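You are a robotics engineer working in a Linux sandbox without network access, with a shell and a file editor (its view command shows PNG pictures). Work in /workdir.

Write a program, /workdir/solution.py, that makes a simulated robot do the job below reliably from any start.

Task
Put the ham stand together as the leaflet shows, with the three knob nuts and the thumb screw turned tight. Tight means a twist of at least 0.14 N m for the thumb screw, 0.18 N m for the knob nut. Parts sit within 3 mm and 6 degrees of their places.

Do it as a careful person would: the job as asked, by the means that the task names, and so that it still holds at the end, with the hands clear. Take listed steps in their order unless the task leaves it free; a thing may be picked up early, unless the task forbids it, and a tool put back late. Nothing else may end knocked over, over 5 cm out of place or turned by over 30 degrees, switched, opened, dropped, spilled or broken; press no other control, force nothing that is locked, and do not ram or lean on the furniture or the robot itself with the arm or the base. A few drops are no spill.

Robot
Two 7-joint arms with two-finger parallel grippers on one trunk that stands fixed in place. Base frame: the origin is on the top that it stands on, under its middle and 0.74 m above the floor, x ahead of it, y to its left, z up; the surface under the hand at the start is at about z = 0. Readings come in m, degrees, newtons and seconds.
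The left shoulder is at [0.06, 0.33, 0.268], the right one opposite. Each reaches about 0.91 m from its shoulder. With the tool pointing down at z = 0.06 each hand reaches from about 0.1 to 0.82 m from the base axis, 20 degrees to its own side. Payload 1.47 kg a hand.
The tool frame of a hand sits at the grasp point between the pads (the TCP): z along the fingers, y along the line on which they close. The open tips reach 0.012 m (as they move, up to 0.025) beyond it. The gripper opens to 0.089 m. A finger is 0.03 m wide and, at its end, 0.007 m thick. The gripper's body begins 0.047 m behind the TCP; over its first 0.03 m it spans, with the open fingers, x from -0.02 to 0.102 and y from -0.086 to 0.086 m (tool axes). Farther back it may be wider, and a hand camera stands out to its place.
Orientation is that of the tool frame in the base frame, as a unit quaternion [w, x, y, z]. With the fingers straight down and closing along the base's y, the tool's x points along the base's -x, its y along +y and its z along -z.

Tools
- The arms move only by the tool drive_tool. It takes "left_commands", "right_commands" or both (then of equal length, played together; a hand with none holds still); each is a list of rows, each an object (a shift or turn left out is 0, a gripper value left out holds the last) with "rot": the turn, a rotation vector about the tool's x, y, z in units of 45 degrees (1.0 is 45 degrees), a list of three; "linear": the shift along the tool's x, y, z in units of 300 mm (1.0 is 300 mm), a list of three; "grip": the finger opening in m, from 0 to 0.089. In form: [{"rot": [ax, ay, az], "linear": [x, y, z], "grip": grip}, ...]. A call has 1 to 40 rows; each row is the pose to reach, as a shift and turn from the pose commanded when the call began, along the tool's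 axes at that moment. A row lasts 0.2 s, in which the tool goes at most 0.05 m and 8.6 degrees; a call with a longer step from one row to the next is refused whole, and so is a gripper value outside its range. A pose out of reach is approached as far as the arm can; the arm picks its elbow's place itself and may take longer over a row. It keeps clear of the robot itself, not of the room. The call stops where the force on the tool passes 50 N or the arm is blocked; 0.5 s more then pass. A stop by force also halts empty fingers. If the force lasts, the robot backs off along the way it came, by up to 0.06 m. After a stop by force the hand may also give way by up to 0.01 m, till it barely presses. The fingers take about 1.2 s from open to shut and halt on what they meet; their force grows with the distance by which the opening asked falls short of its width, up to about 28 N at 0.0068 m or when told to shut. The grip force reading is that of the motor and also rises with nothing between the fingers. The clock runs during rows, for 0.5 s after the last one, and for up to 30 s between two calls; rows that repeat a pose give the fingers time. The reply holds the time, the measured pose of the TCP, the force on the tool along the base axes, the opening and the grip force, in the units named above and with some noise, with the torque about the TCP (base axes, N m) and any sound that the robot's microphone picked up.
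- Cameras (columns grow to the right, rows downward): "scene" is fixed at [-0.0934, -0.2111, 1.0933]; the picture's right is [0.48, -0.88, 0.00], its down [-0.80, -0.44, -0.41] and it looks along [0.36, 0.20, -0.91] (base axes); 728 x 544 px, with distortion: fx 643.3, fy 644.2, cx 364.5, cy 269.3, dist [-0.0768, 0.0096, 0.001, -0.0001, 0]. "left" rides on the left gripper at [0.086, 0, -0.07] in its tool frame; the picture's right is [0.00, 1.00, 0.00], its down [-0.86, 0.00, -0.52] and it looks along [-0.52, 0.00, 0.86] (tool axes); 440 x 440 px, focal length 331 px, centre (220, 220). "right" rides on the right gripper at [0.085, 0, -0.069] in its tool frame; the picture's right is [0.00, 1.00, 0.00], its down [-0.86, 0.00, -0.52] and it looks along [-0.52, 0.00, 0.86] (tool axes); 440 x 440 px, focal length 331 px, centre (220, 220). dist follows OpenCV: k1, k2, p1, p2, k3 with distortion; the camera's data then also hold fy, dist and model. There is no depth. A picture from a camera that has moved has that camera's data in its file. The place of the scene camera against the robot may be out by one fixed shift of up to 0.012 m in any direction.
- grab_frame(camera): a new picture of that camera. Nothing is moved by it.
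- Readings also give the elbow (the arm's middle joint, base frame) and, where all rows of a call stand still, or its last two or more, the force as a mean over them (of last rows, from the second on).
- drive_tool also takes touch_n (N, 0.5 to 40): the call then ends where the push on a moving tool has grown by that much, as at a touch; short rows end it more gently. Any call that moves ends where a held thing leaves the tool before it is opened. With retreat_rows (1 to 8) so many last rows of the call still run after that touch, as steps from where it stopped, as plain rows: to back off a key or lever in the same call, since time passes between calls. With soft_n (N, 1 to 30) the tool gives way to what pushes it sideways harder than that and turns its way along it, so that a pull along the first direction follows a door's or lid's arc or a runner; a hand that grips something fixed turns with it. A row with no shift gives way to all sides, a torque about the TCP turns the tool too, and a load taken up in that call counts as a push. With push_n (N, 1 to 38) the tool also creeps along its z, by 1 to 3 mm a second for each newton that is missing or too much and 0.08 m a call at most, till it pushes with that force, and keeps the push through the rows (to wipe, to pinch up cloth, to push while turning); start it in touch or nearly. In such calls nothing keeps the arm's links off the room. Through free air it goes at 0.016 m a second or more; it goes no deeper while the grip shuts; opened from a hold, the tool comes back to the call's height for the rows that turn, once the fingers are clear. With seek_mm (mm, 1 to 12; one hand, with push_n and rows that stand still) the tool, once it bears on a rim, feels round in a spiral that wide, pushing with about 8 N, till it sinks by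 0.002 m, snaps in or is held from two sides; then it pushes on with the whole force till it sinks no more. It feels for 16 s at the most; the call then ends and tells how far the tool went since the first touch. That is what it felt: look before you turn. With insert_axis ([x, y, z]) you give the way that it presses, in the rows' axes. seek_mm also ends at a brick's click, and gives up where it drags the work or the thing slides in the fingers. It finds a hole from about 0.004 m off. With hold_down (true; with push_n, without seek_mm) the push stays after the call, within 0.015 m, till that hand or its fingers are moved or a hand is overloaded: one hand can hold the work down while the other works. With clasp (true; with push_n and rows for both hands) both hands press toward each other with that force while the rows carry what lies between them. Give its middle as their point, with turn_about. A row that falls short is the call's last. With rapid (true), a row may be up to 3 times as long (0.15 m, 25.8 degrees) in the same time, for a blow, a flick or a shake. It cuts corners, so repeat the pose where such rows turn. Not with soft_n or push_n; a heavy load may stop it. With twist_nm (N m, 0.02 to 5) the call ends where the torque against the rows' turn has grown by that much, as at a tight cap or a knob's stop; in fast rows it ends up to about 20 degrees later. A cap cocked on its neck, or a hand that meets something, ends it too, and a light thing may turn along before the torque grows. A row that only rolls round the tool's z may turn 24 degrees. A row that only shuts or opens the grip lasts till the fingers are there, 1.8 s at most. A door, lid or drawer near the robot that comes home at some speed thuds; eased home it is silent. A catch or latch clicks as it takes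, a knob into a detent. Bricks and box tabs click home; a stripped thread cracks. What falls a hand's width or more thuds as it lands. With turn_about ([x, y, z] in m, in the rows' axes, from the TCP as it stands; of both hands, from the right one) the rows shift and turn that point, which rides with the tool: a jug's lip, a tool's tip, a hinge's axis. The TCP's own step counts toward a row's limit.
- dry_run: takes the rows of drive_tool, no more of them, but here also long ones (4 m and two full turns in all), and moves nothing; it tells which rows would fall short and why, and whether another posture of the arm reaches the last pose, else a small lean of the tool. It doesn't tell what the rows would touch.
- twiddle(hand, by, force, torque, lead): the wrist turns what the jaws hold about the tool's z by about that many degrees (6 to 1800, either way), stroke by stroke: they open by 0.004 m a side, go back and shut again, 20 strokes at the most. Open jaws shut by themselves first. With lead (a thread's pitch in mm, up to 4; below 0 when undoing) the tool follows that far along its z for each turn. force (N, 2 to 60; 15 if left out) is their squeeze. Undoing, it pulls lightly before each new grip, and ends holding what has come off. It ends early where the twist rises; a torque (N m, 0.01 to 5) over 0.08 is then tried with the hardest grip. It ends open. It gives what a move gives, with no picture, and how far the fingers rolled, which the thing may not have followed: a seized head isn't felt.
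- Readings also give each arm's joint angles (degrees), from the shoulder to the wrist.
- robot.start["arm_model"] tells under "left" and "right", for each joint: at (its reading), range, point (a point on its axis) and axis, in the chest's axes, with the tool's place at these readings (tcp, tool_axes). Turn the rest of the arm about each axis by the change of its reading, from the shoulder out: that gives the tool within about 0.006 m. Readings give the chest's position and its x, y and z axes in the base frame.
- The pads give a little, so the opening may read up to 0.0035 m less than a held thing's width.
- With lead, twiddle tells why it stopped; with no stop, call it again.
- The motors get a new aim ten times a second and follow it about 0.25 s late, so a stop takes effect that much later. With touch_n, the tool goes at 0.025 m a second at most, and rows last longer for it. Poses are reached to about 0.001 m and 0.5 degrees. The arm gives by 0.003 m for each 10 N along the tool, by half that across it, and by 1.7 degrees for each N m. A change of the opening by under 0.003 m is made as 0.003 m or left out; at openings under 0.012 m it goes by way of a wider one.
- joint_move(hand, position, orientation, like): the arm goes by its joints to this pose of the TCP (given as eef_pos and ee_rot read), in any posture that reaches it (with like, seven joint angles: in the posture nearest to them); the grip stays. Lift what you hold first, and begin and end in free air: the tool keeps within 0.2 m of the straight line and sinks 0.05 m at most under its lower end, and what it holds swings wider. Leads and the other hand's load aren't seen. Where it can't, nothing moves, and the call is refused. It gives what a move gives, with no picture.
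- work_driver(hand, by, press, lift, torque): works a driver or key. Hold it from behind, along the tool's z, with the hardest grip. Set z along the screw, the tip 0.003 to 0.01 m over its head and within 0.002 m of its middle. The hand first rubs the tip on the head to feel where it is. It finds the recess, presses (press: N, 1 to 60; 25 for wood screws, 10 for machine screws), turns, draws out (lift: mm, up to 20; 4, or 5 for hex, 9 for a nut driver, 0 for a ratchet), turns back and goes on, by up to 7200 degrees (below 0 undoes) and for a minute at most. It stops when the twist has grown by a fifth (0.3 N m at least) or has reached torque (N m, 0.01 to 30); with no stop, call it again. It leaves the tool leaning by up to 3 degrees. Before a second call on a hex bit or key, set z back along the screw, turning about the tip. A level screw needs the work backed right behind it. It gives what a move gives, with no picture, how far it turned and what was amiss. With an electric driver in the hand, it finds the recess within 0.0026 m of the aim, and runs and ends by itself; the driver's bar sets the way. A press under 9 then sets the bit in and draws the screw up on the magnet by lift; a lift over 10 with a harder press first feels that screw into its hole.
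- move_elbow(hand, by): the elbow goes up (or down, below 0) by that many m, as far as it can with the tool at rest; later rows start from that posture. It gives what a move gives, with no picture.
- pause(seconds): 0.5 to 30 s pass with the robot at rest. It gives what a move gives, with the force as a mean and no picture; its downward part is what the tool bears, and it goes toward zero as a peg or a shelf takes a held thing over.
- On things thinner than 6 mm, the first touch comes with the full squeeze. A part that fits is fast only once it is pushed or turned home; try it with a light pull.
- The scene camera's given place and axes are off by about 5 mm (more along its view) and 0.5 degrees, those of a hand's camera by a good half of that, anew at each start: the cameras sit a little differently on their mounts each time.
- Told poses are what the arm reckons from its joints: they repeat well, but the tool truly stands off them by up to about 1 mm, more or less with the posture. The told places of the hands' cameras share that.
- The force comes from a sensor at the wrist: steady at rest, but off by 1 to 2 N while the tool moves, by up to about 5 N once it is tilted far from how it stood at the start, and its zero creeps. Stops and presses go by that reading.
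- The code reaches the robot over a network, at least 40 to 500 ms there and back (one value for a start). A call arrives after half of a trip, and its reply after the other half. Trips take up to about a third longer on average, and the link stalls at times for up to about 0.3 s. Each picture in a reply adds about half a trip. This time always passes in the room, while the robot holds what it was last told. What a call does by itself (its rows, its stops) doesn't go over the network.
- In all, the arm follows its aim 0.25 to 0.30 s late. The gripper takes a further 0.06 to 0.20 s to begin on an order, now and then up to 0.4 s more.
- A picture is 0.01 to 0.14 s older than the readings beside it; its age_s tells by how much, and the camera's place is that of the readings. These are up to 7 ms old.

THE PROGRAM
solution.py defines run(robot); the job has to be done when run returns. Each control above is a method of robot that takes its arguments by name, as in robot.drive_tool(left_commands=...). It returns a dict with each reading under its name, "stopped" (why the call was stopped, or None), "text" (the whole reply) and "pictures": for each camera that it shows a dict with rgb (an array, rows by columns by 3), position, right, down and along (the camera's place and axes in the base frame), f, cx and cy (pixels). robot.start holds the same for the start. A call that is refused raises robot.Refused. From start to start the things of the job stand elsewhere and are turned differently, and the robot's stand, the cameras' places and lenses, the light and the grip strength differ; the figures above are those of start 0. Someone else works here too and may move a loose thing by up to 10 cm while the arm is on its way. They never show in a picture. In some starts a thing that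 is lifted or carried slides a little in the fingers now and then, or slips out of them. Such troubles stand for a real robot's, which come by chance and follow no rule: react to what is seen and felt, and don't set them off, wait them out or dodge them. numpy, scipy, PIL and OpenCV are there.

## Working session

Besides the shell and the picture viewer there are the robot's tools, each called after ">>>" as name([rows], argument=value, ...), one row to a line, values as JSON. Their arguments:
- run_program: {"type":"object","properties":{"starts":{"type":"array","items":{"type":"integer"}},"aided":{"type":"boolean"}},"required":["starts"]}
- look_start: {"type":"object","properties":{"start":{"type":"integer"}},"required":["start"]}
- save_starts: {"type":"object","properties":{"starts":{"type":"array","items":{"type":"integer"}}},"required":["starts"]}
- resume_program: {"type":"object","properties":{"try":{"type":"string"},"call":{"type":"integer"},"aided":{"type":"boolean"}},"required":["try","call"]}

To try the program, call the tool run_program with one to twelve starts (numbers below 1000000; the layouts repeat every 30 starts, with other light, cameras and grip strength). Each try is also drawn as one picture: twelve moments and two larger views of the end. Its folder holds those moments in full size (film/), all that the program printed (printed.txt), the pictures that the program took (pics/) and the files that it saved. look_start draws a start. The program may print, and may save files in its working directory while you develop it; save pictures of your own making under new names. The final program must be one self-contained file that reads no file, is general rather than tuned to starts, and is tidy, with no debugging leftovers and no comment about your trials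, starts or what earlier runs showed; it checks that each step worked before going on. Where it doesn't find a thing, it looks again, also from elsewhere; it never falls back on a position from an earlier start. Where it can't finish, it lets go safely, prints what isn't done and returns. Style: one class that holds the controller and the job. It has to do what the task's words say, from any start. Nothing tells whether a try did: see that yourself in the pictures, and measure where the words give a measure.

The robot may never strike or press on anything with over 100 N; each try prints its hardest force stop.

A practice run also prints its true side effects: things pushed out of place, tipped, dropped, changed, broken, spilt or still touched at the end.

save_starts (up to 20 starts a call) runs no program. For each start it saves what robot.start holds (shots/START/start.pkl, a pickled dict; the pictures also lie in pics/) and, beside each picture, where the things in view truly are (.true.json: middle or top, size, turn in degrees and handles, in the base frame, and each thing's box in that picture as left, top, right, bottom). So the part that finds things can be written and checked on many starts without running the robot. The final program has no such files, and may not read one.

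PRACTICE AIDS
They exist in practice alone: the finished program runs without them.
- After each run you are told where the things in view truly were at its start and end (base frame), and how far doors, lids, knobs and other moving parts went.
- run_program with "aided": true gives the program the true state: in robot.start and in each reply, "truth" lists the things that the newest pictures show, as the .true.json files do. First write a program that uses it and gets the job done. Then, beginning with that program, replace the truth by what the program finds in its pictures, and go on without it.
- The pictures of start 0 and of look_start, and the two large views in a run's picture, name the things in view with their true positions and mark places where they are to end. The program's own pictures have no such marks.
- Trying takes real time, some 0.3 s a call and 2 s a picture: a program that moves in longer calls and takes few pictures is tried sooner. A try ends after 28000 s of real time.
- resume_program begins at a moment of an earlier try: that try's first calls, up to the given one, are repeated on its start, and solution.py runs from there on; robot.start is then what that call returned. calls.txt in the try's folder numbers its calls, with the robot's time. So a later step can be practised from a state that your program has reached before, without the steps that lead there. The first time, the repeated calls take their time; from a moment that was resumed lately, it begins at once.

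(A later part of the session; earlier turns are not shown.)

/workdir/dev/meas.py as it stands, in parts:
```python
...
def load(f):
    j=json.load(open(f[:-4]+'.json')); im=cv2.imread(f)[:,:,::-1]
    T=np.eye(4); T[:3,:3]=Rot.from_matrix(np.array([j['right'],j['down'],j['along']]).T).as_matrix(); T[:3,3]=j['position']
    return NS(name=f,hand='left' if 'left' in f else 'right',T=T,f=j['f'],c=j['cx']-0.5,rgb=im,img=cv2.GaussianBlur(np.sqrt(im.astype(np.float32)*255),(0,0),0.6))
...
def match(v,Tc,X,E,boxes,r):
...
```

```bash
cd /workdir; cat > /tmp/t.py <<'E'
import re,glob,math,collections,pickle,numpy as np
R=collections.defaultdict(list)
for f in sorted(glob.glob('/workdir/runs/01[4-9]*/dbg.txt')+glob.glob('/workdir/runs/02[013]*/dbg.txt')):
    try: V,F=pickle.load(open(f.replace('dbg.txt','fits.pkl'),'rb'))
    except Exception: continue
    col=[P for r in F[::-1] if 'others' in r for k,P in r['others'] if k=='column'][:1]
    if not col: continue
    c=col[0][:2,3]*1000; step=''
    for l in open(f):
        if l.startswith('== STEP'): step=l.split()[2]
        m=re.match(r'\d+ \d+s drive feel<screw_down (\w) \d+ \{.*?\} \[(.*?)\] y(\S+) F (\[.*?\])',l)
        if m and step in('first','second'):
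            p=eval(m[2]); d=math.degrees(math.atan2(c[1]-p[1],c[0]-p[0])); rel=(float(m[3])-d+180)%360-180
            R[round(rel/7.5)*7.5].append((f.split('/')[3][:3]+':'+f.split('/')[3][9:],'STOP' if 'stopped' in l else 'ok',p[2]))
for k in sorted(R): print(k,len(R[k]),collections.Counter((a[:3],b) for a,b,_ in R[k]).most_common(),'z %.1f'%np.mean([z for *_,z in R[k]]))
E
python3 /tmp/t.py; diff <(sed -n '/^def hand_balls/,/^def box_d/p' runs/020_start147/solution.py) <(sed -n '/^def hand_balls/,/^def box_d/p' solution.py);  diff <(sed -n '/    def arc/,/    def in_way/p' runs/020_start147/solution.py) <(sed -n '/    def arc/,/    def in_way/p' solution.py); diff <(sed -n '/    def screw_down(self/,/ steps$/p' runs/020_start147/solution.py) <(sed -n '/    def screw_down(self/,/ steps$/p' solution.py)
```

```text
-157.5 10 [(('014', 'ok'), 10)] z 63.0
-150.0 23 [(('014', 'ok'), 8), (('018', 'ok'), 8), (('023', 'ok'), 7)] z 63.2
-142.5 15 [(('014', 'ok'), 6), (('023', 'ok'), 5), (('018', 'ok'), 4)] z 62.7
-112.5 1 [(('023', 'ok'), 1)] z 61.8
7.5 6 [(('014', 'ok'), 6)] z 64.0
30.0 3 [(('014', 'ok'), 2), (('018', 'ok'), 1)] z 65.5
37.5 51 [(('023', 'STOP'), 18), (('014', 'ok'), 15), (('023', 'ok'), 8), (('018', 'ok'), 7), (('014', 'STOP'), 3)] z 64.0
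45.0 9 [(('014', 'ok'), 8), (('014', 'STOP'), 1)] z 64.0
60.0 2 [(('014', 'ok'), 2)] z 66.2
```

```bash
cd /workdir; python3 - <<'E'
import re
def show(n,pat,lim=70,skip=0):
    on=False; k=0
    for l in open(f'/workdir/runs/{n}/dbg.txt'):
        if l.startswith('== STEP'): on=bool(re.search(pat,l))
        if on and re.search('screw_down|TW|strokes|tighten',l):
            k+=1
            if skip<k<=skip+lim:
                l=re.sub(r'stopped in row (\d+) \(\w+ hand\): ',r'STOP\1 ',l).replace('the force on the tool changed by as much as was asked','touch').replace(', ',' ').replace('drive ','').replace("'",'')
                print(l.rstrip()[:150])
show('023_start196','first',40,5); print(); show('023_start203','second|first',50)
E
```

```text
97 207s travel<screw_down l 17  [205.9 -133.1 148.3] y-77.5 F [0.6 0.2 0.3] T [-0.03 0.08 -0.01] w 0.0433 0.0 j [9 22 120]
98 211s travel<screw_down l 17  [248.6 -146.2 111.6] y45.0 F [0.2 -0.4 0.4] T [0.06 0.02 0.0] w 0.0433 0.1 j [16 8 117]
100 213s move<screw_down l 2  [249.0 -145.7 90.1] y45.0 F [0.1 -0.2 0.6] T [0.04 0.01 0.0] w 0.0433 0.0 j [19 8 117]
101 216s feel<screw_down l 7 {touch_n: 6} [249.2 -146.6 63.9] y45.0 F [0.1 -0.1 3.8] T [-0.05 -0.12 0.01] w 0.0433 0.1 j [21 8 119]
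102 229s strokes<screw_down l 40 {twist_nm: 0.22} [248.3 -144.7 60.8] y45.0 F [-0.5 -0.8 1.0] T [0.08 0.01 -0.05] w 0.0391 0.0 j [22 8 118]
103 241s strokes<screw_down l 40 {twist_nm: 0.22} [248.7 -145.4 61.9] y44.9 F [-0.8 -0.7 0.1] T [0.05 -0.03 -0.04] w 0.0388 0.0 j [22 8 118]
104 249s strokes<screw_down l 40 {twist_nm: 0.22} [249.2 -146.4 62.0] y39.7 F [0.4 0.1 0.6] T [-0.02 0.06 0.0] w 0.0388 0.1 j [22 8 118] STOP20 the to
105 250s fingers<tighten l 1  [249.1 -146.5 62.0] y39.7 F [0.43 -0.04 0.71] T [0.02 0.05 0.0] w 0.0388 0.1 j [22 8 118]
106 252s move<tighten l 2  [248.4 -145.1 61.9] y45.0 F [0.4 -0.2 0.5] T [0.05 0.06 0.0] w 0.0388 0.1 j [22 7 119]
107 253s fingers<tighten l 1  [249.1 -145.5 62.4] y45.0 F [1.49 -1.6 0.25] T [0.02 0.03 0.01] w 0.0308 26.9 j [22 7 119]
108 254s tighten<screw_down l 2  [249.0 -145.5 62.4] y42.6 F [0.8 -3.3 0.5] T [-0.13 0.06 0.02] w 0.0308 26.9 j [22 8 119]
109 256s tighten<screw_down l 2  [249.0 -145.5 62.4] y40.3 F [0.7 -3.3 0.1] T [0.01 0.08 0.03] w 0.0308 27.2 j [22 8 119]
110 257s tighten<screw_down l 2  [249.0 -145.5 62.4] y37.5 F [0.8 -0.9 0.8] T [0.06 0.06 0.01] w 0.0308 27.6 j [22 8 119]
111 258s tighten<screw_down l 2  [249.0 -145.5 62.4] y35.2 F [0.7 0.0 0.7] T [-0.01 0.1 0.03] w 0.0308 27.1 j [22 9 119]
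112 260s tighten<screw_down l 2  [249.0 -145.4 62.4] y32.6 F [-0.1 -0.3 0.6] T [0.04 0.02 0.03] w 0.0308 27.2 j [22 9 119]
113 261s tighten<screw_down l 2  [249.0 -145.4 62.4] y30.3 F [0.3 0.2 0.7] T [-0.03 0.08 0.02] w 0.0308 26.5 j [22 10 119]
114 262s tighten<screw_down l 2  [249.0 -145.4 62.4] y27.8 F [0.3 0.4 0.6] T [-0.17 0.03 0.03] w 0.0308 26.9 j [22 10 118]
115 264s tighten<screw_down l 2  [249.0 -145.4 62.4] y25.2 F [0.9 0.5 0.4] T [0.0 0.09 0.03] w 0.0308 26.9 j [22 11 119]
116 265s tighten<screw_down l 2  [248.9 -145.4 62.3] y22.4 F [0.2 0.1 0.7] T [0.01 0.04 0.02] w 0.0308 27.1 j [22 11 119]
   TW False [0.02 0.03 0.01 0.03 0.03 0.02 0.03 0.03 0.02]
117 266s fingers<screw_down l 1  [248.9 -145.4 62.3] y22.4 F [0.35 0.08 0.62] T [0.0 0.05 0.0] w 0.0395 0.0 j [22 11 119]
118 268s move<screw_down l 4  [248.5 -145.0 61.3] y45.2 F [0.6 -0.2 0.7] T [0.04 0.09 0.0] w 0.0395 0.0 j [22 7 118]
119 281s strokes<screw_down l 40 {twist_nm: 0.22} [249.2 -145.8 62.4] y45.0 F [0.2 -0.9 0.3] T [0.06 0.06 -0.03] w 0.0391 0.1 j [22 8 118]
120 294s strokes<screw_down l 40 {twist_nm: 0.22} [249.0 -146.5 62.4] y45.3 F [0.4 0.0 0.8] T [0.01 0.05 0.0] w 0.0388 0.1 j [22 7 118]
121 307s strokes<screw_down l 40 {twist_nm: 0.22} [248.6 -145.5 62.0] y44.9 F [0.4 -0.2 0.4] T [0.03 0.05 0.0] w 0.0391 0.0 j [22 7 119]
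122 319s strokes<screw_down l 40 {twist_nm: 0.22} [248.8 -145.1 61.3] y44.8 F [0.4 0.8 0.7] T [-0.11 0.03 -0.01] w 0.0395 0.1 j [22 7 119]
123 332s strokes<screw_down l 40 {twist_nm: 0.22} [248.9 -145.9 62.7] y45.0 F [0.3 -1.8 -0.8] T [0.1 0.13 -0.09] w 0.0388 0.1 j [22 8 118]
124 345s strokes<screw_down l 40 {twist_nm: 0.22} [249.5 -145.2 61.6] y45.2 F [0.2 0.3 0.5] T [-0.03 0.02 0.0] w 0.0391 0.0 j [22 7 119]
125 350s strokes<screw_down l 40 {twist_nm: 0.22} [248.7 -144.5 61.9] y-9.5 F [1.2 0.7 0.4] T [0.06 0.05 -0.21] w 0.0312 27.6 j [22 17 118] STOP14 the
126 352s fingers<tighten l 1  [248.7 -144.5 61.9] y-9.3 F [0.66 0.0 0.27] T [0.02 0.07 0.0] w 0.0391 0.1 j [22 17 118]
127 354s move<tighten l 8  [248.9 -145.8 61.6] y45.3 F [0.4 -0.5 0.6] T [0.09 0.04 0.0] w 0.0391 0.0 j [22 8 118]
128 356s fingers<tighten l 1  [249.3 -145.9 61.7] y45.2 F [0.81 -0.93 0.72] T [0.18 0.19 -0.04] w 0.0312 27.7 j [22 8 118]
129 358s tighten<screw_down l 2  [249.4 -145.6 61.6] y43.2 F [2.5 -0.2 1.8] T [0.14 0.1 0.21] w 0.0312 27.7 j [22 8 118]
130 359s tighten<screw_down l 2  [248.9 -145.8 61.6] y40.5 F [3.2 -1.0 0.5] T [0.08 0.11 0.25] w 0.0312 27.8 j [22 8 118]
131 360s tighten<screw_down l 2  [248.5 -146.0 61.6] y38.1 F [0.2 0.6 2.4] T [0.08 0.15 0.11] w 0.0312 28.0 j [22 9 119]
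132 362s tighten<screw_down l 2  [248.9 -145.6 61.6] y35.5 F [1.0 0.7 1.1] T [-0.09 -0.04 0.11] w 0.0308 27.6 j [22 9 119]
133 363s tighten<screw_down l 2  [248.6 -145.7 61.6] y32.9 F [-0.4 0.5 1.7] T [0.13 0.17 0.04] w 0.0308 27.4 j [22 10 119]
134 364s tighten<screw_down l 2  [249.0 -145.4 61.7] y30.6 F [-0.1 2.0 2.4] T [0.12 0.13 0.16] w 0.0304 26.7 j [22 10 119]
135 366s tighten<screw_down l 2  [248.7 -145.5 61.7] y28.5 F [-0.1 0.0 1.3] T [0.2 0.0 0.35] w 0.0304 26.5 j [22 10 119]
136 367s tighten<screw_down l 2  [248.7 -145.4 61.6] y26.0 F [0.6 1.6 2.7] T [0.21 0.19 0.46] w 0.0304 26.7 j [22 11 119]

64 133s travel<screw_down r 19  [210.3 46.8 112.3] y30.2 F [0.1 0.6 -0.1] T [-0.1 0.01 0.01] w 0.0432 0.2 j [-2 32 140]
65 135s joint travel<screw_down r 0  [209.7 45.7 112.2] y30.3 F [-0.1 0.4 -0.2] T [-0.07 -0.02 0.02] w 0.0432 0.0 j [-2 5 140]
67 136s move<screw_down r 2  [208.7 46.0 90.3] y29.8 F [-0.1 0.3 -0.4] T [-0.05 -0.02 0.01] w 0.0432 0.1 j [1 5 141]
68 138s feel<screw_down r 7 {touch_n: 6} [208.5 44.9 62.3] y29.8 F [0.2 0.5 -0.4] T [-0.08 0.02 0.01] w 0.0432 0.2 j [5 5 142]
69 152s strokes<screw_down r 40 {twist_nm: 0.22} [208.0 46.8 62.5] y30.3 F [-0.1 0.5 -0.4] T [-0.09 -0.02 0.01] w 0.0389 0.0 j [5 9 142]
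70 167s strokes<screw_down r 40 {twist_nm: 0.22} [208.8 46.2 62.8] y30.4 F [0.0 0.1 -0.6] T [-0.03 -0.02 0.02] w 0.0389 0.1 j [5 11 142]
71 181s strokes<screw_down r 40 {twist_nm: 0.22} [208.4 45.7 62.0] y29.9 F [-0.1 0.2 -0.4] T [-0.04 -0.02 0.01] w 0.0389 0.1 j [5 12 142]
72 195s strokes<screw_down r 40 {twist_nm: 0.22} [208.5 45.8 62.4] y29.7 F [-0.1 0.4 -0.4] T [-0.06 -0.03 0.01] w 0.0389 0.1 j [5 12 142]
73 210s strokes<screw_down r 40 {twist_nm: 0.22} [208.3 46.2 62.6] y30.0 F [-0.1 0.0 -0.3] T [-0.01 -0.02 0.0] w 0.0389 0.2 j [5 13 142]
74 223s strokes<screw_down r 40 {twist_nm: 0.22} [208.6 46.0 62.1] y30.0 F [0.0 0.3 -0.2] T [-0.05 0.0 0.01] w 0.0392 0.0 j [5 14 142]
75 237s strokes<screw_down r 40 {twist_nm: 0.22} [208.1 45.8 62.5] y30.1 F [0.0 -0.2 -0.1] T [0.02 0.0 0.0] w 0.0392 0.1 j [5 15 142]
76 239s strokes<screw_down r 40 {twist_nm: 0.22} [208.9 45.6 62.4] y-6.8 F [0.5 0.2 -0.7] T [-0.1 0.04 -0.16] w 0.0308 27.5 j [5 13 142] STOP4 the tor
77 240s fingers<tighten r 1  [208.9 45.6 62.4] y-6.2 F [0.1 0.18 -0.66] T [-0.05 0.01 0.01] w 0.0389 0.0 j [5 13 142]
78 242s move<tighten r 6  [207.9 45.7 62.0] y29.9 F [0.0 0.1 -0.2] T [-0.03 -0.01 0.0] w 0.0389 0.0 j [5 16 142]
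79 244s fingers<tighten r 1  [208.1 45.6 62.0] y29.8 F [0.21 -0.19 -0.04] T [-0.04 -0.06 -0.08] w 0.0305 26.3 j [5 16 142]
80 245s tighten<screw_down r 2  [208.0 45.6 62.0] y28.1 F [0.6 -0.5 0.4] T [-0.12 -0.03 0.49] w 0.0305 27.1 j [5 16 142]
81 246s tighten<screw_down r 2  [208.0 45.6 62.0] y25.4 F [0.5 0.2 -0.4] T [-0.13 0.01 0.47] w 0.0308 27.1 j [5 16 142]
   TW True [0.49 0.47]
82 247s fingers<screw_down r 1  [208.0 45.6 61.9] y24.7 F [0.16 -0.01 -0.43] T [-0.03 0.02 0.0] w 0.0429 0.0 j [5 16 142]
83 249s move<screw_down r 4  [207.9 45.6 112.6] y24.7 F [0.1 0.0 -0.4] T [-0.01 0.01 0.01] w 0.0429 0.1 j [-2 16 140]
103 277s travel<screw_down r 8  [327.5 32.7 112.4] y29.8 F [0.1 -0.2 -0.3] T [0.02 0.01 0.01] w 0.0424 0.1 j [6 9 131]
105 278s move<screw_down r 2  [328.2 31.9 90.8] y30.3 F [-0.4 -0.1 -0.5] T [0.01 -0.06 0.02] w 0.0424 0.0 j [8 9 132]
106 280s feel<screw_down r 7 {touch_n: 6} [327.7 32.2 61.6] y30.3 F [-0.3 -0.1 -0.5] T [0.0 -0.05 0.01] w 0.0424 0.1 j [12 8 133]
107 293s strokes<screw_down r 40 {twist_nm: 0.22} [326.6 32.6 62.6] y29.7 F [-0.1 -0.1 -0.7] T [0.0 -0.02 0.02] w 0.0392 0.1 j [12 11 132]
108 306s strokes<screw_down r 40 {twist_nm: 0.22} [327.9 32.5 62.3] y30.0 F [0.1 0.0 -0.4] T [-0.02 0.01 0.01] w 0.0392 0.0 j [12 9 132]
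109 319s strokes<screw_down r 40 {twist_nm: 0.22} [327.7 32.4 62.8] y30.1 F [-0.1 -0.4 -0.6] T [0.05 -0.03 0.01] w 0.0397 0.0 j [12 7 132]
110 332s strokes<screw_down r 40 {twist_nm: 0.22} [327.2 32.0 62.2] y29.9 F [-0.3 -0.2 -0.3] T [0.01 -0.04 0.01] w 0.0389 0.0 j [12 10 133]
111 345s strokes<screw_down r 40 {twist_nm: 0.22} [327.0 32.4 62.6] y30.3 F [-0.1 -0.4 -0.5] T [0.06 -0.02 0.02] w 0.0392 0.2 j [12 8 133]
112 358s strokes<screw_down r 40 {twist_nm: 0.22} [327.2 32.5 62.5] y29.8 F [-0.1 0.0 -0.7] T [-0.02 -0.01 0.01] w 0.0392 0.0 j [12 10 132]
113 371s strokes<screw_down r 40 {twist_nm: 0.22} [328.0 32.4 61.6] y29.9 F [0.1 -0.2 -0.4] T [0.01 0.01 0.02] w 0.0389 0.1 j [12 9 133]
114 384s strokes<screw_down r 40 {twist_nm: 0.22} [327.1 32.1 62.8] y30.1 F [0.1 -0.4 -0.7] T [0.05 0.0 0.01] w 0.0392 0.2 j [12 7 133]
115 386s strokes<screw_down r 40 {twist_nm: 0.22} [327.1 32.0 62.7] y7.3 F [-0.1 -0.6 -0.7] T [0.0 -0.02 -0.12] w 0.0313 28.0 j [12 5 132] STOP4 the t
116 387s fingers<tighten r 1  [327.1 32.0 62.7] y7.3 F [0.23 -0.25 -0.59] T [0.01 0.05 0.01] w 0.0392 0.0 j [12 5 133]
117 389s move<tighten r 4  [328.2 32.5 62.5] y29.8 F [-0.3 -0.6 -0.6] T [0.08 -0.06 0.01] w 0.0392 0.0 j [12 8 132]
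118 390s fingers<tighten r 1  [328.3 32.2 62.6] y29.8 F [0.19 -0.98 -0.29] T [0.05 0.03 0.14] w 0.0313 27.8 j [12 8 132]
119 391s tighten<screw_down r 2  [328.0 32.1 62.6] y28.1 F [2.3 -1.7 -0.5] T [0.09 0.05 0.28] w 0.0313 27.9 j [12 8 132]
120 392s tighten<screw_down r 2  [327.9 32.1 62.5] y25.1 F [0.7 -1.3 -0.1] T [-0.07 -0.07 0.08] w 0.0313 28.4 j [12 7 132]
121 394s tighten<screw_down r 2  [327.9 32.0 62.5] y22.6 F [0.6 -0.6 -0.4] T [0.09 0.07 0.11] w 0.0308 27.7 j [12 7 132]
122 395s tighten<screw_down r 2  [327.8 32.0 62.5] y20.0 F [0.1 -0.9 -0.1] T [0.0 -0.08 0.01] w 0.0308 27.5 j [12 7 132]
123 396s tighten<screw_down r 2  [327.8 32.0 62.5] y17.8 F [0.4 -0.9 -0.3] T [0.06 0.02 0.12] w 0.0305 26.7 j [12 7 133]
124 397s tighten<screw_down r 2  [327.7 32.0 62.5] y15.6 F [0.1 -0.9 -0.5] T [0.05 -0.07 0.23] w 0.0305 26.2 j [12 6 133]
125 398s tighten<screw_down r 2  [327.4 31.9 62.5] y13.3 F [0.4 0.1 -0.4] T [0.08 0.0 0.51] w 0.0305 26.4 j [12 6 133]
126 399s tighten<screw_down r 2  [327.4 31.9 62.5] y10.7 F [0.0 -0.4 0.2] T [-0.12 0.04 0.43] w 0.0308 27.4 j [12 6 132]
   TW True [0.28 0.08 0.11 0.01 0.12 0.23 0.51 0.43]
127 400s fingers<screw_down r 1  [327.4 31.9 62.4] y10.1 F [0.04 -0.24 -0.48] T [-0.01 -0.01 0.02] w 0.0429 0.1 j [12 6 132]
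128 402s move<screw_down r 4  [327.8 32.5 112.6] y10.1 F [0.0 -0.4 -0.9] T [0.03 -0.01 0.0] w 0.0429 0.0 j [6 6 130]
```

```bash
cd /workdir && ls && wc -l src/*.py && ls dev runs | head -80
```

```text
dev
pics
runs
shots
solution.py
src
start0
tmp
   85 src/a_geometry.py
  202 src/b_shapes.py
  412 src/c_vision.py
  213 src/d_arms.py
  828 src/e_job.py
 1740 total
dev:
a1.py
a2.py
base.py
build.sh
c1.py
c2.py
c3.py
c4.py
c5.py
c6.py
cal.py
cn.py
cov.py
cov.sh
data.py
debug.py
dr.py
dr2.py
dr3.py
dr4.py
dr5.py
dr6.py
dr7.py
e1.py
e2.py
e3.py
e4.py
e5.py
e6.py
e7.py
ed.py
fake.py
far.py
ff.sh
fv.py
k1.py
kin.py
m1.py
m2.py
m3.py
map.py
meas.py
ov.py
p1.py
p2.py
p3.py
q1.py
q2.py
r1.py
r2.py
sheet.py
sl.py
sm.py
stress.py
sv.py
sv2.py
t1.py
t2.py
t3.py
t4.py
t5.py
v1.py
v2.py
v3.py
v4.py
v5.py
v6.py
v7.py
x1.py
x2.py

runs:
003_start0
004_start9
005_start9
006_start9
007_start9
008_start9
009_start23
```

```bash
cd /workdir && cat src/d_arms.py
```

```text
# --------------------------------------------------------------------------------- arms and grips

WIDEST = 0.089
DOWN = turn(y=180)


def arm_from(model, chest):
    axes, points = unit(np.array(model["axis"])), np.array(model["point"]) + chest
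    twists = np.zeros((7, 4, 4))
    twists[:, :3, :3], twists[:, :3, 3] = np.cross(np.eye(3), axes[:, None]), np.cross(points, axes)
    return Record(at=np.array(model["at"]), limits=np.array(model["range"]), axes=axes, points=points, twists=twists,
                  home=frame(model["tool_axes"], np.array(model["tcp"]) + chest), shoulder=points[0],
                  span=np.linalg.norm(points[3] - points[1]) + np.linalg.norm(points[5] - points[3]))


def forward(arm, joints):
    """For rows of joint angles: the tool's poses, and a point on each joint's axis with its direction."""
    angles = np.radians(joints - arm.at).T[..., None, None]
    steps = EYE + np.sin(angles) * arm.twists[:, None] + (1 - np.cos(angles)) * (arm.twists @ arm.twists)[:, None]
    chain = np.stack(list(itertools.accumulate(steps, np.matmul)), 1)
    return (chain[:, -1] @ arm.home, (chain[..., :3, :3] @ arm.points[..., None])[..., 0] + chain[..., :3, 3],
            (chain[..., :3, :3] @ arm.axes[..., None])[..., 0])


def postures(arm, poses):
    """Elbow-up joint angles for these tool poses, and how much strain each means (infinite: out of reach)."""
    wrists = poses[:, :3, 3] - 0.25 * poses[:, :3, 2] - arm.shoulder
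    joints = np.tile([0.0, -20, 0, 100, 0, 80, 0], (len(poses), 1))
    joints[:, 0] = np.degrees(np.arctan2(wrists[:, 1], wrists[:, 0])) * arm.axes[0, 2]
    roll = inverse(forward(arm, joints)[0]) @ poses
    sense = arm.axes[6] @ arm.home[:3, 2]
    joints[:, 6] = sense * np.degrees(np.arctan2(roll[:, 1, 0] - roll[:, 0, 1], roll[:, 0, 0] + roll[:, 1, 1]))
    free = [0, 1, 3, 4, 5, 6]
    for _ in range(14):
        tools, points, axes = forward(arm, joints)
        error = np.hstack([poses[:, :3, 3] - tools[:, :3, 3], 0.15 * np.cross(tools[:, :3, :3], poses[:, :3, :3], axis=1).sum(2)])
        slopes = np.dstack([np.cross(axes, tools[:, None, :3, 3] - points), 0.3 * axes])[:, free]
        step = np.linalg.solve(slopes @ slopes.transpose(0, 2, 1) + 1e-4 * np.eye(6), slopes @ error[..., None])[..., 0]
        joints[:, free] += np.degrees(step * np.minimum(1, 0.4 / (np.abs(step).max(1, keepdims=True) + 1e-9)))
    joints[:, 6] = (joints[:, 6] + 180) % 360 - 180
    slack = np.minimum(joints - arm.limits[:, 0], arm.limits[:, 1] - joints) - (15, 5, 0, 2, 15, 8, 15)
    stretch = arm.span - 0.006 - np.linalg.norm(points[:, 5] - arm.shoulder, axis=1)
    strain = np.exp(-np.abs(slack.min(1)) / 10) + np.exp(-np.abs(stretch) / 0.02) + (joints[:, 4] / 90) ** 2
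    fine = (np.linalg.norm(error, axis=1) < 5e-4) & (slack.min(1) > 0) & (stretch > 0) & (joints[:, 5] > 10)
    return joints, np.where(fine, strain, np.inf)


@functools.lru_cache(maxsize=64)
def hand_balls(width, opening):
    """Balls (middle and radius, in the tool frame) that cover a hand which works between these two openings."""
    inner, tip = opening / 2 / MM, finger_reach(width) / MM
    elbow_y, elbow_z = np.array(knuckle(opening)) / MM
    side = [(x, inner + 3.8, tip - z, 3.8) for x in (-11.5, -4, 4, 11.5) for z in (3.8, 11)]
    side += [(x, inner + 7, tip - z, 7) for x in (-9, 0, 9) for z in (18, 28, 38)]
    side += [(x, y, z, 11) for x in (-6, 6) for y, z in ((inner + 14, tip - 48), (inner + 21, tip - 60), (elbow_y, elbow_z))]
    side += [(0, (elbow_y + 35) / 2, (elbow_z - 90) / 2, 17), (0, 27, -71, 25), (0, 22, -100, 31), (0, 10, -132, 40)]
    middle = [(0, 0, -71, 25), (0, 0, -165, 50), (0, 0, -205, 50), (0, 0, -250, 52), (-42, 0, -91, 21), (-42, 0, -110, 21),
              (92, 0, -81, 21), (71, 0, -98, 11), (54, 0, -113, 11)]
    return np.vstack([side, np.array(side) * (1, -1, 1, 1), middle]) * MM


def box_distance(thing, points):
    """How far these points are from the box round a thing."""
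    local = moved(inverse(thing.pose), points)
    return np.linalg.norm(local - np.clip(local, thing.shape.corners.min(0), thing.shape.corners.max(0)), axis=-1)


def clearance(arm, joints, balls, things):
    """For each posture, the least room between the arm, with these balls on its tool, and the things or the table."""
    tools, points, _ = forward(arm, joints)
    forearm = points[:, None, 3] + np.linspace(0, 1, 7)[:, None] * (points[:, 5] - points[:, 3])[:, None]
    centres = np.concatenate([balls[:, :3] @ tools[:, :3, :3].transpose(0, 2, 1) + tools[:, None, :3, 3], forearm], 1)
    radii = np.broadcast_to(np.r_[balls[:, 3], 0.07, 0.075, 0.075, 0.07, 0.06, 0.055, 0.055], centres.shape[:2])
    room = np.minimum(centres[..., 2] - radii + 0.004, 0.04)
    for thing in things:
        boxed = box_distance(thing, centres) - radii
        near = boxed < room
        closer = depth_outside(thing.shape.planes, moved(inverse(thing.pose), centres[near])).min(1) - radii[near]
        room[near] = np.minimum(room[near], np.maximum(boxed[near], closer))
    return room.min(1)


def effort(arm, poses, balls, things, margin):
    """For each tool pose, what speaks against it: the arm's strain and a lack of room (infinite: it can't be)."""
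    joints, costs = postures(arm, poses)
    reached = np.isfinite(costs)
    if reached.any():
        room = clearance(arm, joints[reached], balls, things)
        costs[reached] += np.where(room > margin, 2 * np.exp(-room.clip(margin) / 0.006), np.inf)
    return costs


def hold(point, across, width, depth, dislike=0.0):
    """The grips that close across a point of a part, from every side; the fingertips go past it by depth."""
    point, width, across = np.array(point) * MM, width * MM, unit(np.array(across, float))
    down = unit(across * across[2] - (0, 0, 1))
    middle = frame([np.cross(across, down), across, down], point)
    return [Record(pose=middle @ turn(y=pitch) @ turn(z=roll) @ shift(z=depth * MM - finger_reach(width)), point=point,
                   width=width, dislike=dislike) for pitch in range(0, 360, 15) for roll in (0, 180)]


def holds(point, across, width, depth, shallow, dislike=0.0):
    """Grips at a depth, and shallower ones for where there is no room for those."""
    return hold(point, across, width, depth, dislike) + hold(point, across, width, shallow, dislike + 0.5)


def knob_holds(height, width):
    return [grip for across in circle(2, sides=24)[:12] for grip in holds((0, 0, height), (*across, 0), width, 5, 0)]


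X, Y = (1, 0, 0), (0, 1, 0)
GRIPS = {
    "board": hold((60, 0, 35), X, 48, 5),
    "column": hold((0, 0, 70), X, 30, 13) + holds((0, 0, 70), Y, 30, 13, 4),
    "block": [grip for x in (-25, 0, 35) for grip in holds((x, 0, 11), Y, 50, 6, 0, abs(x + 25) / 200)],
    "cradle": holds((0, 0, 28), X, 44, 6, 0) + hold((0, 0, 6), Y, 12, 3, 3.0)
    + [grip for x in (-13, 13) for y in (-1, 1) for grip in hold((x, y * 44.5, 56.2), (0, -y * 0.675, 0.738), 4, 9, 1.5)],
    "arm": [grip for z in (111, 14) for across in (X, Y) for grip in holds((0, 0, z), across, 22, 14, 3)],
    "hoop": hold((0, 0, 108), X, 22, 10) + holds((0, 0, 69.5), Y, 78, 4, -1, 1.0),
    "dish": hold((0, 0, 18), X, 55.6, 6)
    + [grip for side in (-1, 1)
       for grip in hold((side * 26.7, 0, 18), X, 2.3, 6, 0.3) + hold((0, side * 53.7, 18), Y, 2.3, 6, 2.0)],
    "nut": knob_holds(12, 31),
    "screw": knob_holds(31, 32),
}


def opening_for(width):
    return min(width + 0.016, WIDEST)


@functools.lru_cache(maxsize=None)
def grips_of(kind):
    """The grips of a kind that the open hand can slide onto."""
    def free(grip):
        balls = np.vstack([hand_balls(grip.width, opening_for(grip.width)) - (0, 0, back, 0) for back in (0, 0.015, 0.03, 0.05)])
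        return (depth_outside(SHAPES[kind].planes, moved(grip.pose, balls[:, :3])).min(1) > balls[:, 3] + MM).all()
    return [grip for grip in GRIPS[kind] if free(grip)]


def squared_up(grip, tool):
    """The grip that results when the fingers close on a part from this tool pose, given in the part's frame."""
    across = grip.pose[:3, 1]
    pose = shift(*grip.point) @ turn(*np.degrees(np.cross(tool[:3, 1], across))) @ shift(*-grip.point) @ tool
    return Record(**{**vars(grip), "pose": shift(*across * (across @ (grip.point - pose[:3, 3]))) @ pose})


def longest_run(costs, most):
    """The start and length of the longest stretch of finite costs round a circle, and the cheapest of those."""
    twice = np.r_[costs, costs]
    for length in range(most, 0, -1):
        sums = [twice[start:start + length].mean() for start in range(len(costs))]
        if np.isfinite(min(sums)):
            return int(np.argmin(sums)), length
    return 0, 0


def lean(poses):
    """How far these tool poses are from pointing straight down, in degrees."""
    return np.degrees(np.arccos(np.clip(-poses[..., 2, 2], -1, 1)))


def line(start, end, stride=0.045, swing=8.0):
    """Rows that lead straight from one pose to another."""
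    distance, angle = apart(start, end)
    return between(start, end, max(1, math.ceil(distance / stride), math.ceil(angle / swing)))


def sweep(arm, start, end):
    """Rows that lead from one posture to another by the joints."""
    fine = forward(arm, np.linspace(start, end, 21))[0]
    longest = max(max(distance / 0.044, angle / 7.8) for distance, angle in map(apart, fine, fine[1:]))
    return list(forward(arm, np.linspace(start, end, math.ceil(20 * longest + 1e-6) + 1)[1:])[0])


def raised(arm, pose, height, balls, things):
    """The pose lifted to a height, as straight as the arm's reach and the room allow; None if it can't get there."""
    rise, inward = height - pose[2, 3], unit(np.r_[arm.shoulder[:2] - pose[:2, 3], 0])
    if rise < MM:
        return pose
    best, most = None, -np.inf
    for pull, side in ((0, 0), (0.3, 0), (0.6, 0), (1, 0), (-0.5, 0), (0.3, 0.4), (0.3, -0.4)):
        slant = inward * pull + np.cross(inward, (0, 0, side)) + (0, 0, 1)
        way = np.array([shift(*slant * up) @ pose for up in np.linspace(0, rise, 7)])
        joints, strain = postures(arm, way)
        if np.isfinite(strain[-1]):
            room = clearance(arm, joints, balls, things)
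            if room.min() > min(room[0], 0.01) - MM:
                return way[-1]
            if room.min() > most:
                best, most = way[-1], room.min()
    return best


def route(arm, start, goal, balls, things, margin):
    """The rows of the best way between two poses: up, over by the joints, and down. There are none if it lacks room."""
    best, least = [], np.inf
    for height in sorted({0.0, start[2, 3], goal[2, 3], *np.arange(0.12, 0.56, 0.04)}):
        first, last = (raised(arm, pose, height, balls, things) for pose in (start, goal))
        if first is None or last is None:
            continue
        poses = [start, *line(start, first), *sweep(arm, *postures(arm, np.array([first, last]))[0]), *line(last, goal)]
        rows = [row for before, row in zip(poses, poses[1:]) if not np.allclose(row, before, atol=1e-4)] or [goal]
        if len(rows) > least:
            break
        fine = np.array([start, *[pose for pair in zip([start, *rows], rows) for pose in between(*pair, 2)]])
        room = clearance(arm, postures(arm, fine)[0], balls, things)
        gone = np.r_[0, np.cumsum(np.linalg.norm(np.diff(fine[:, :3, 3], axis=0), axis=1))]
        wanted = np.minimum(0.025, np.minimum(room[0] + 0.15 * gone, room[-1] + 0.15 * (gone[-1] - gone)) - 0.002)
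        cost = len(rows) + 3000 * max(0.0, (wanted - room).max())
        if cost < least and (room > np.minimum(wanted - 0.002, margin)).all():
            best, least = rows, cost
    return best
```

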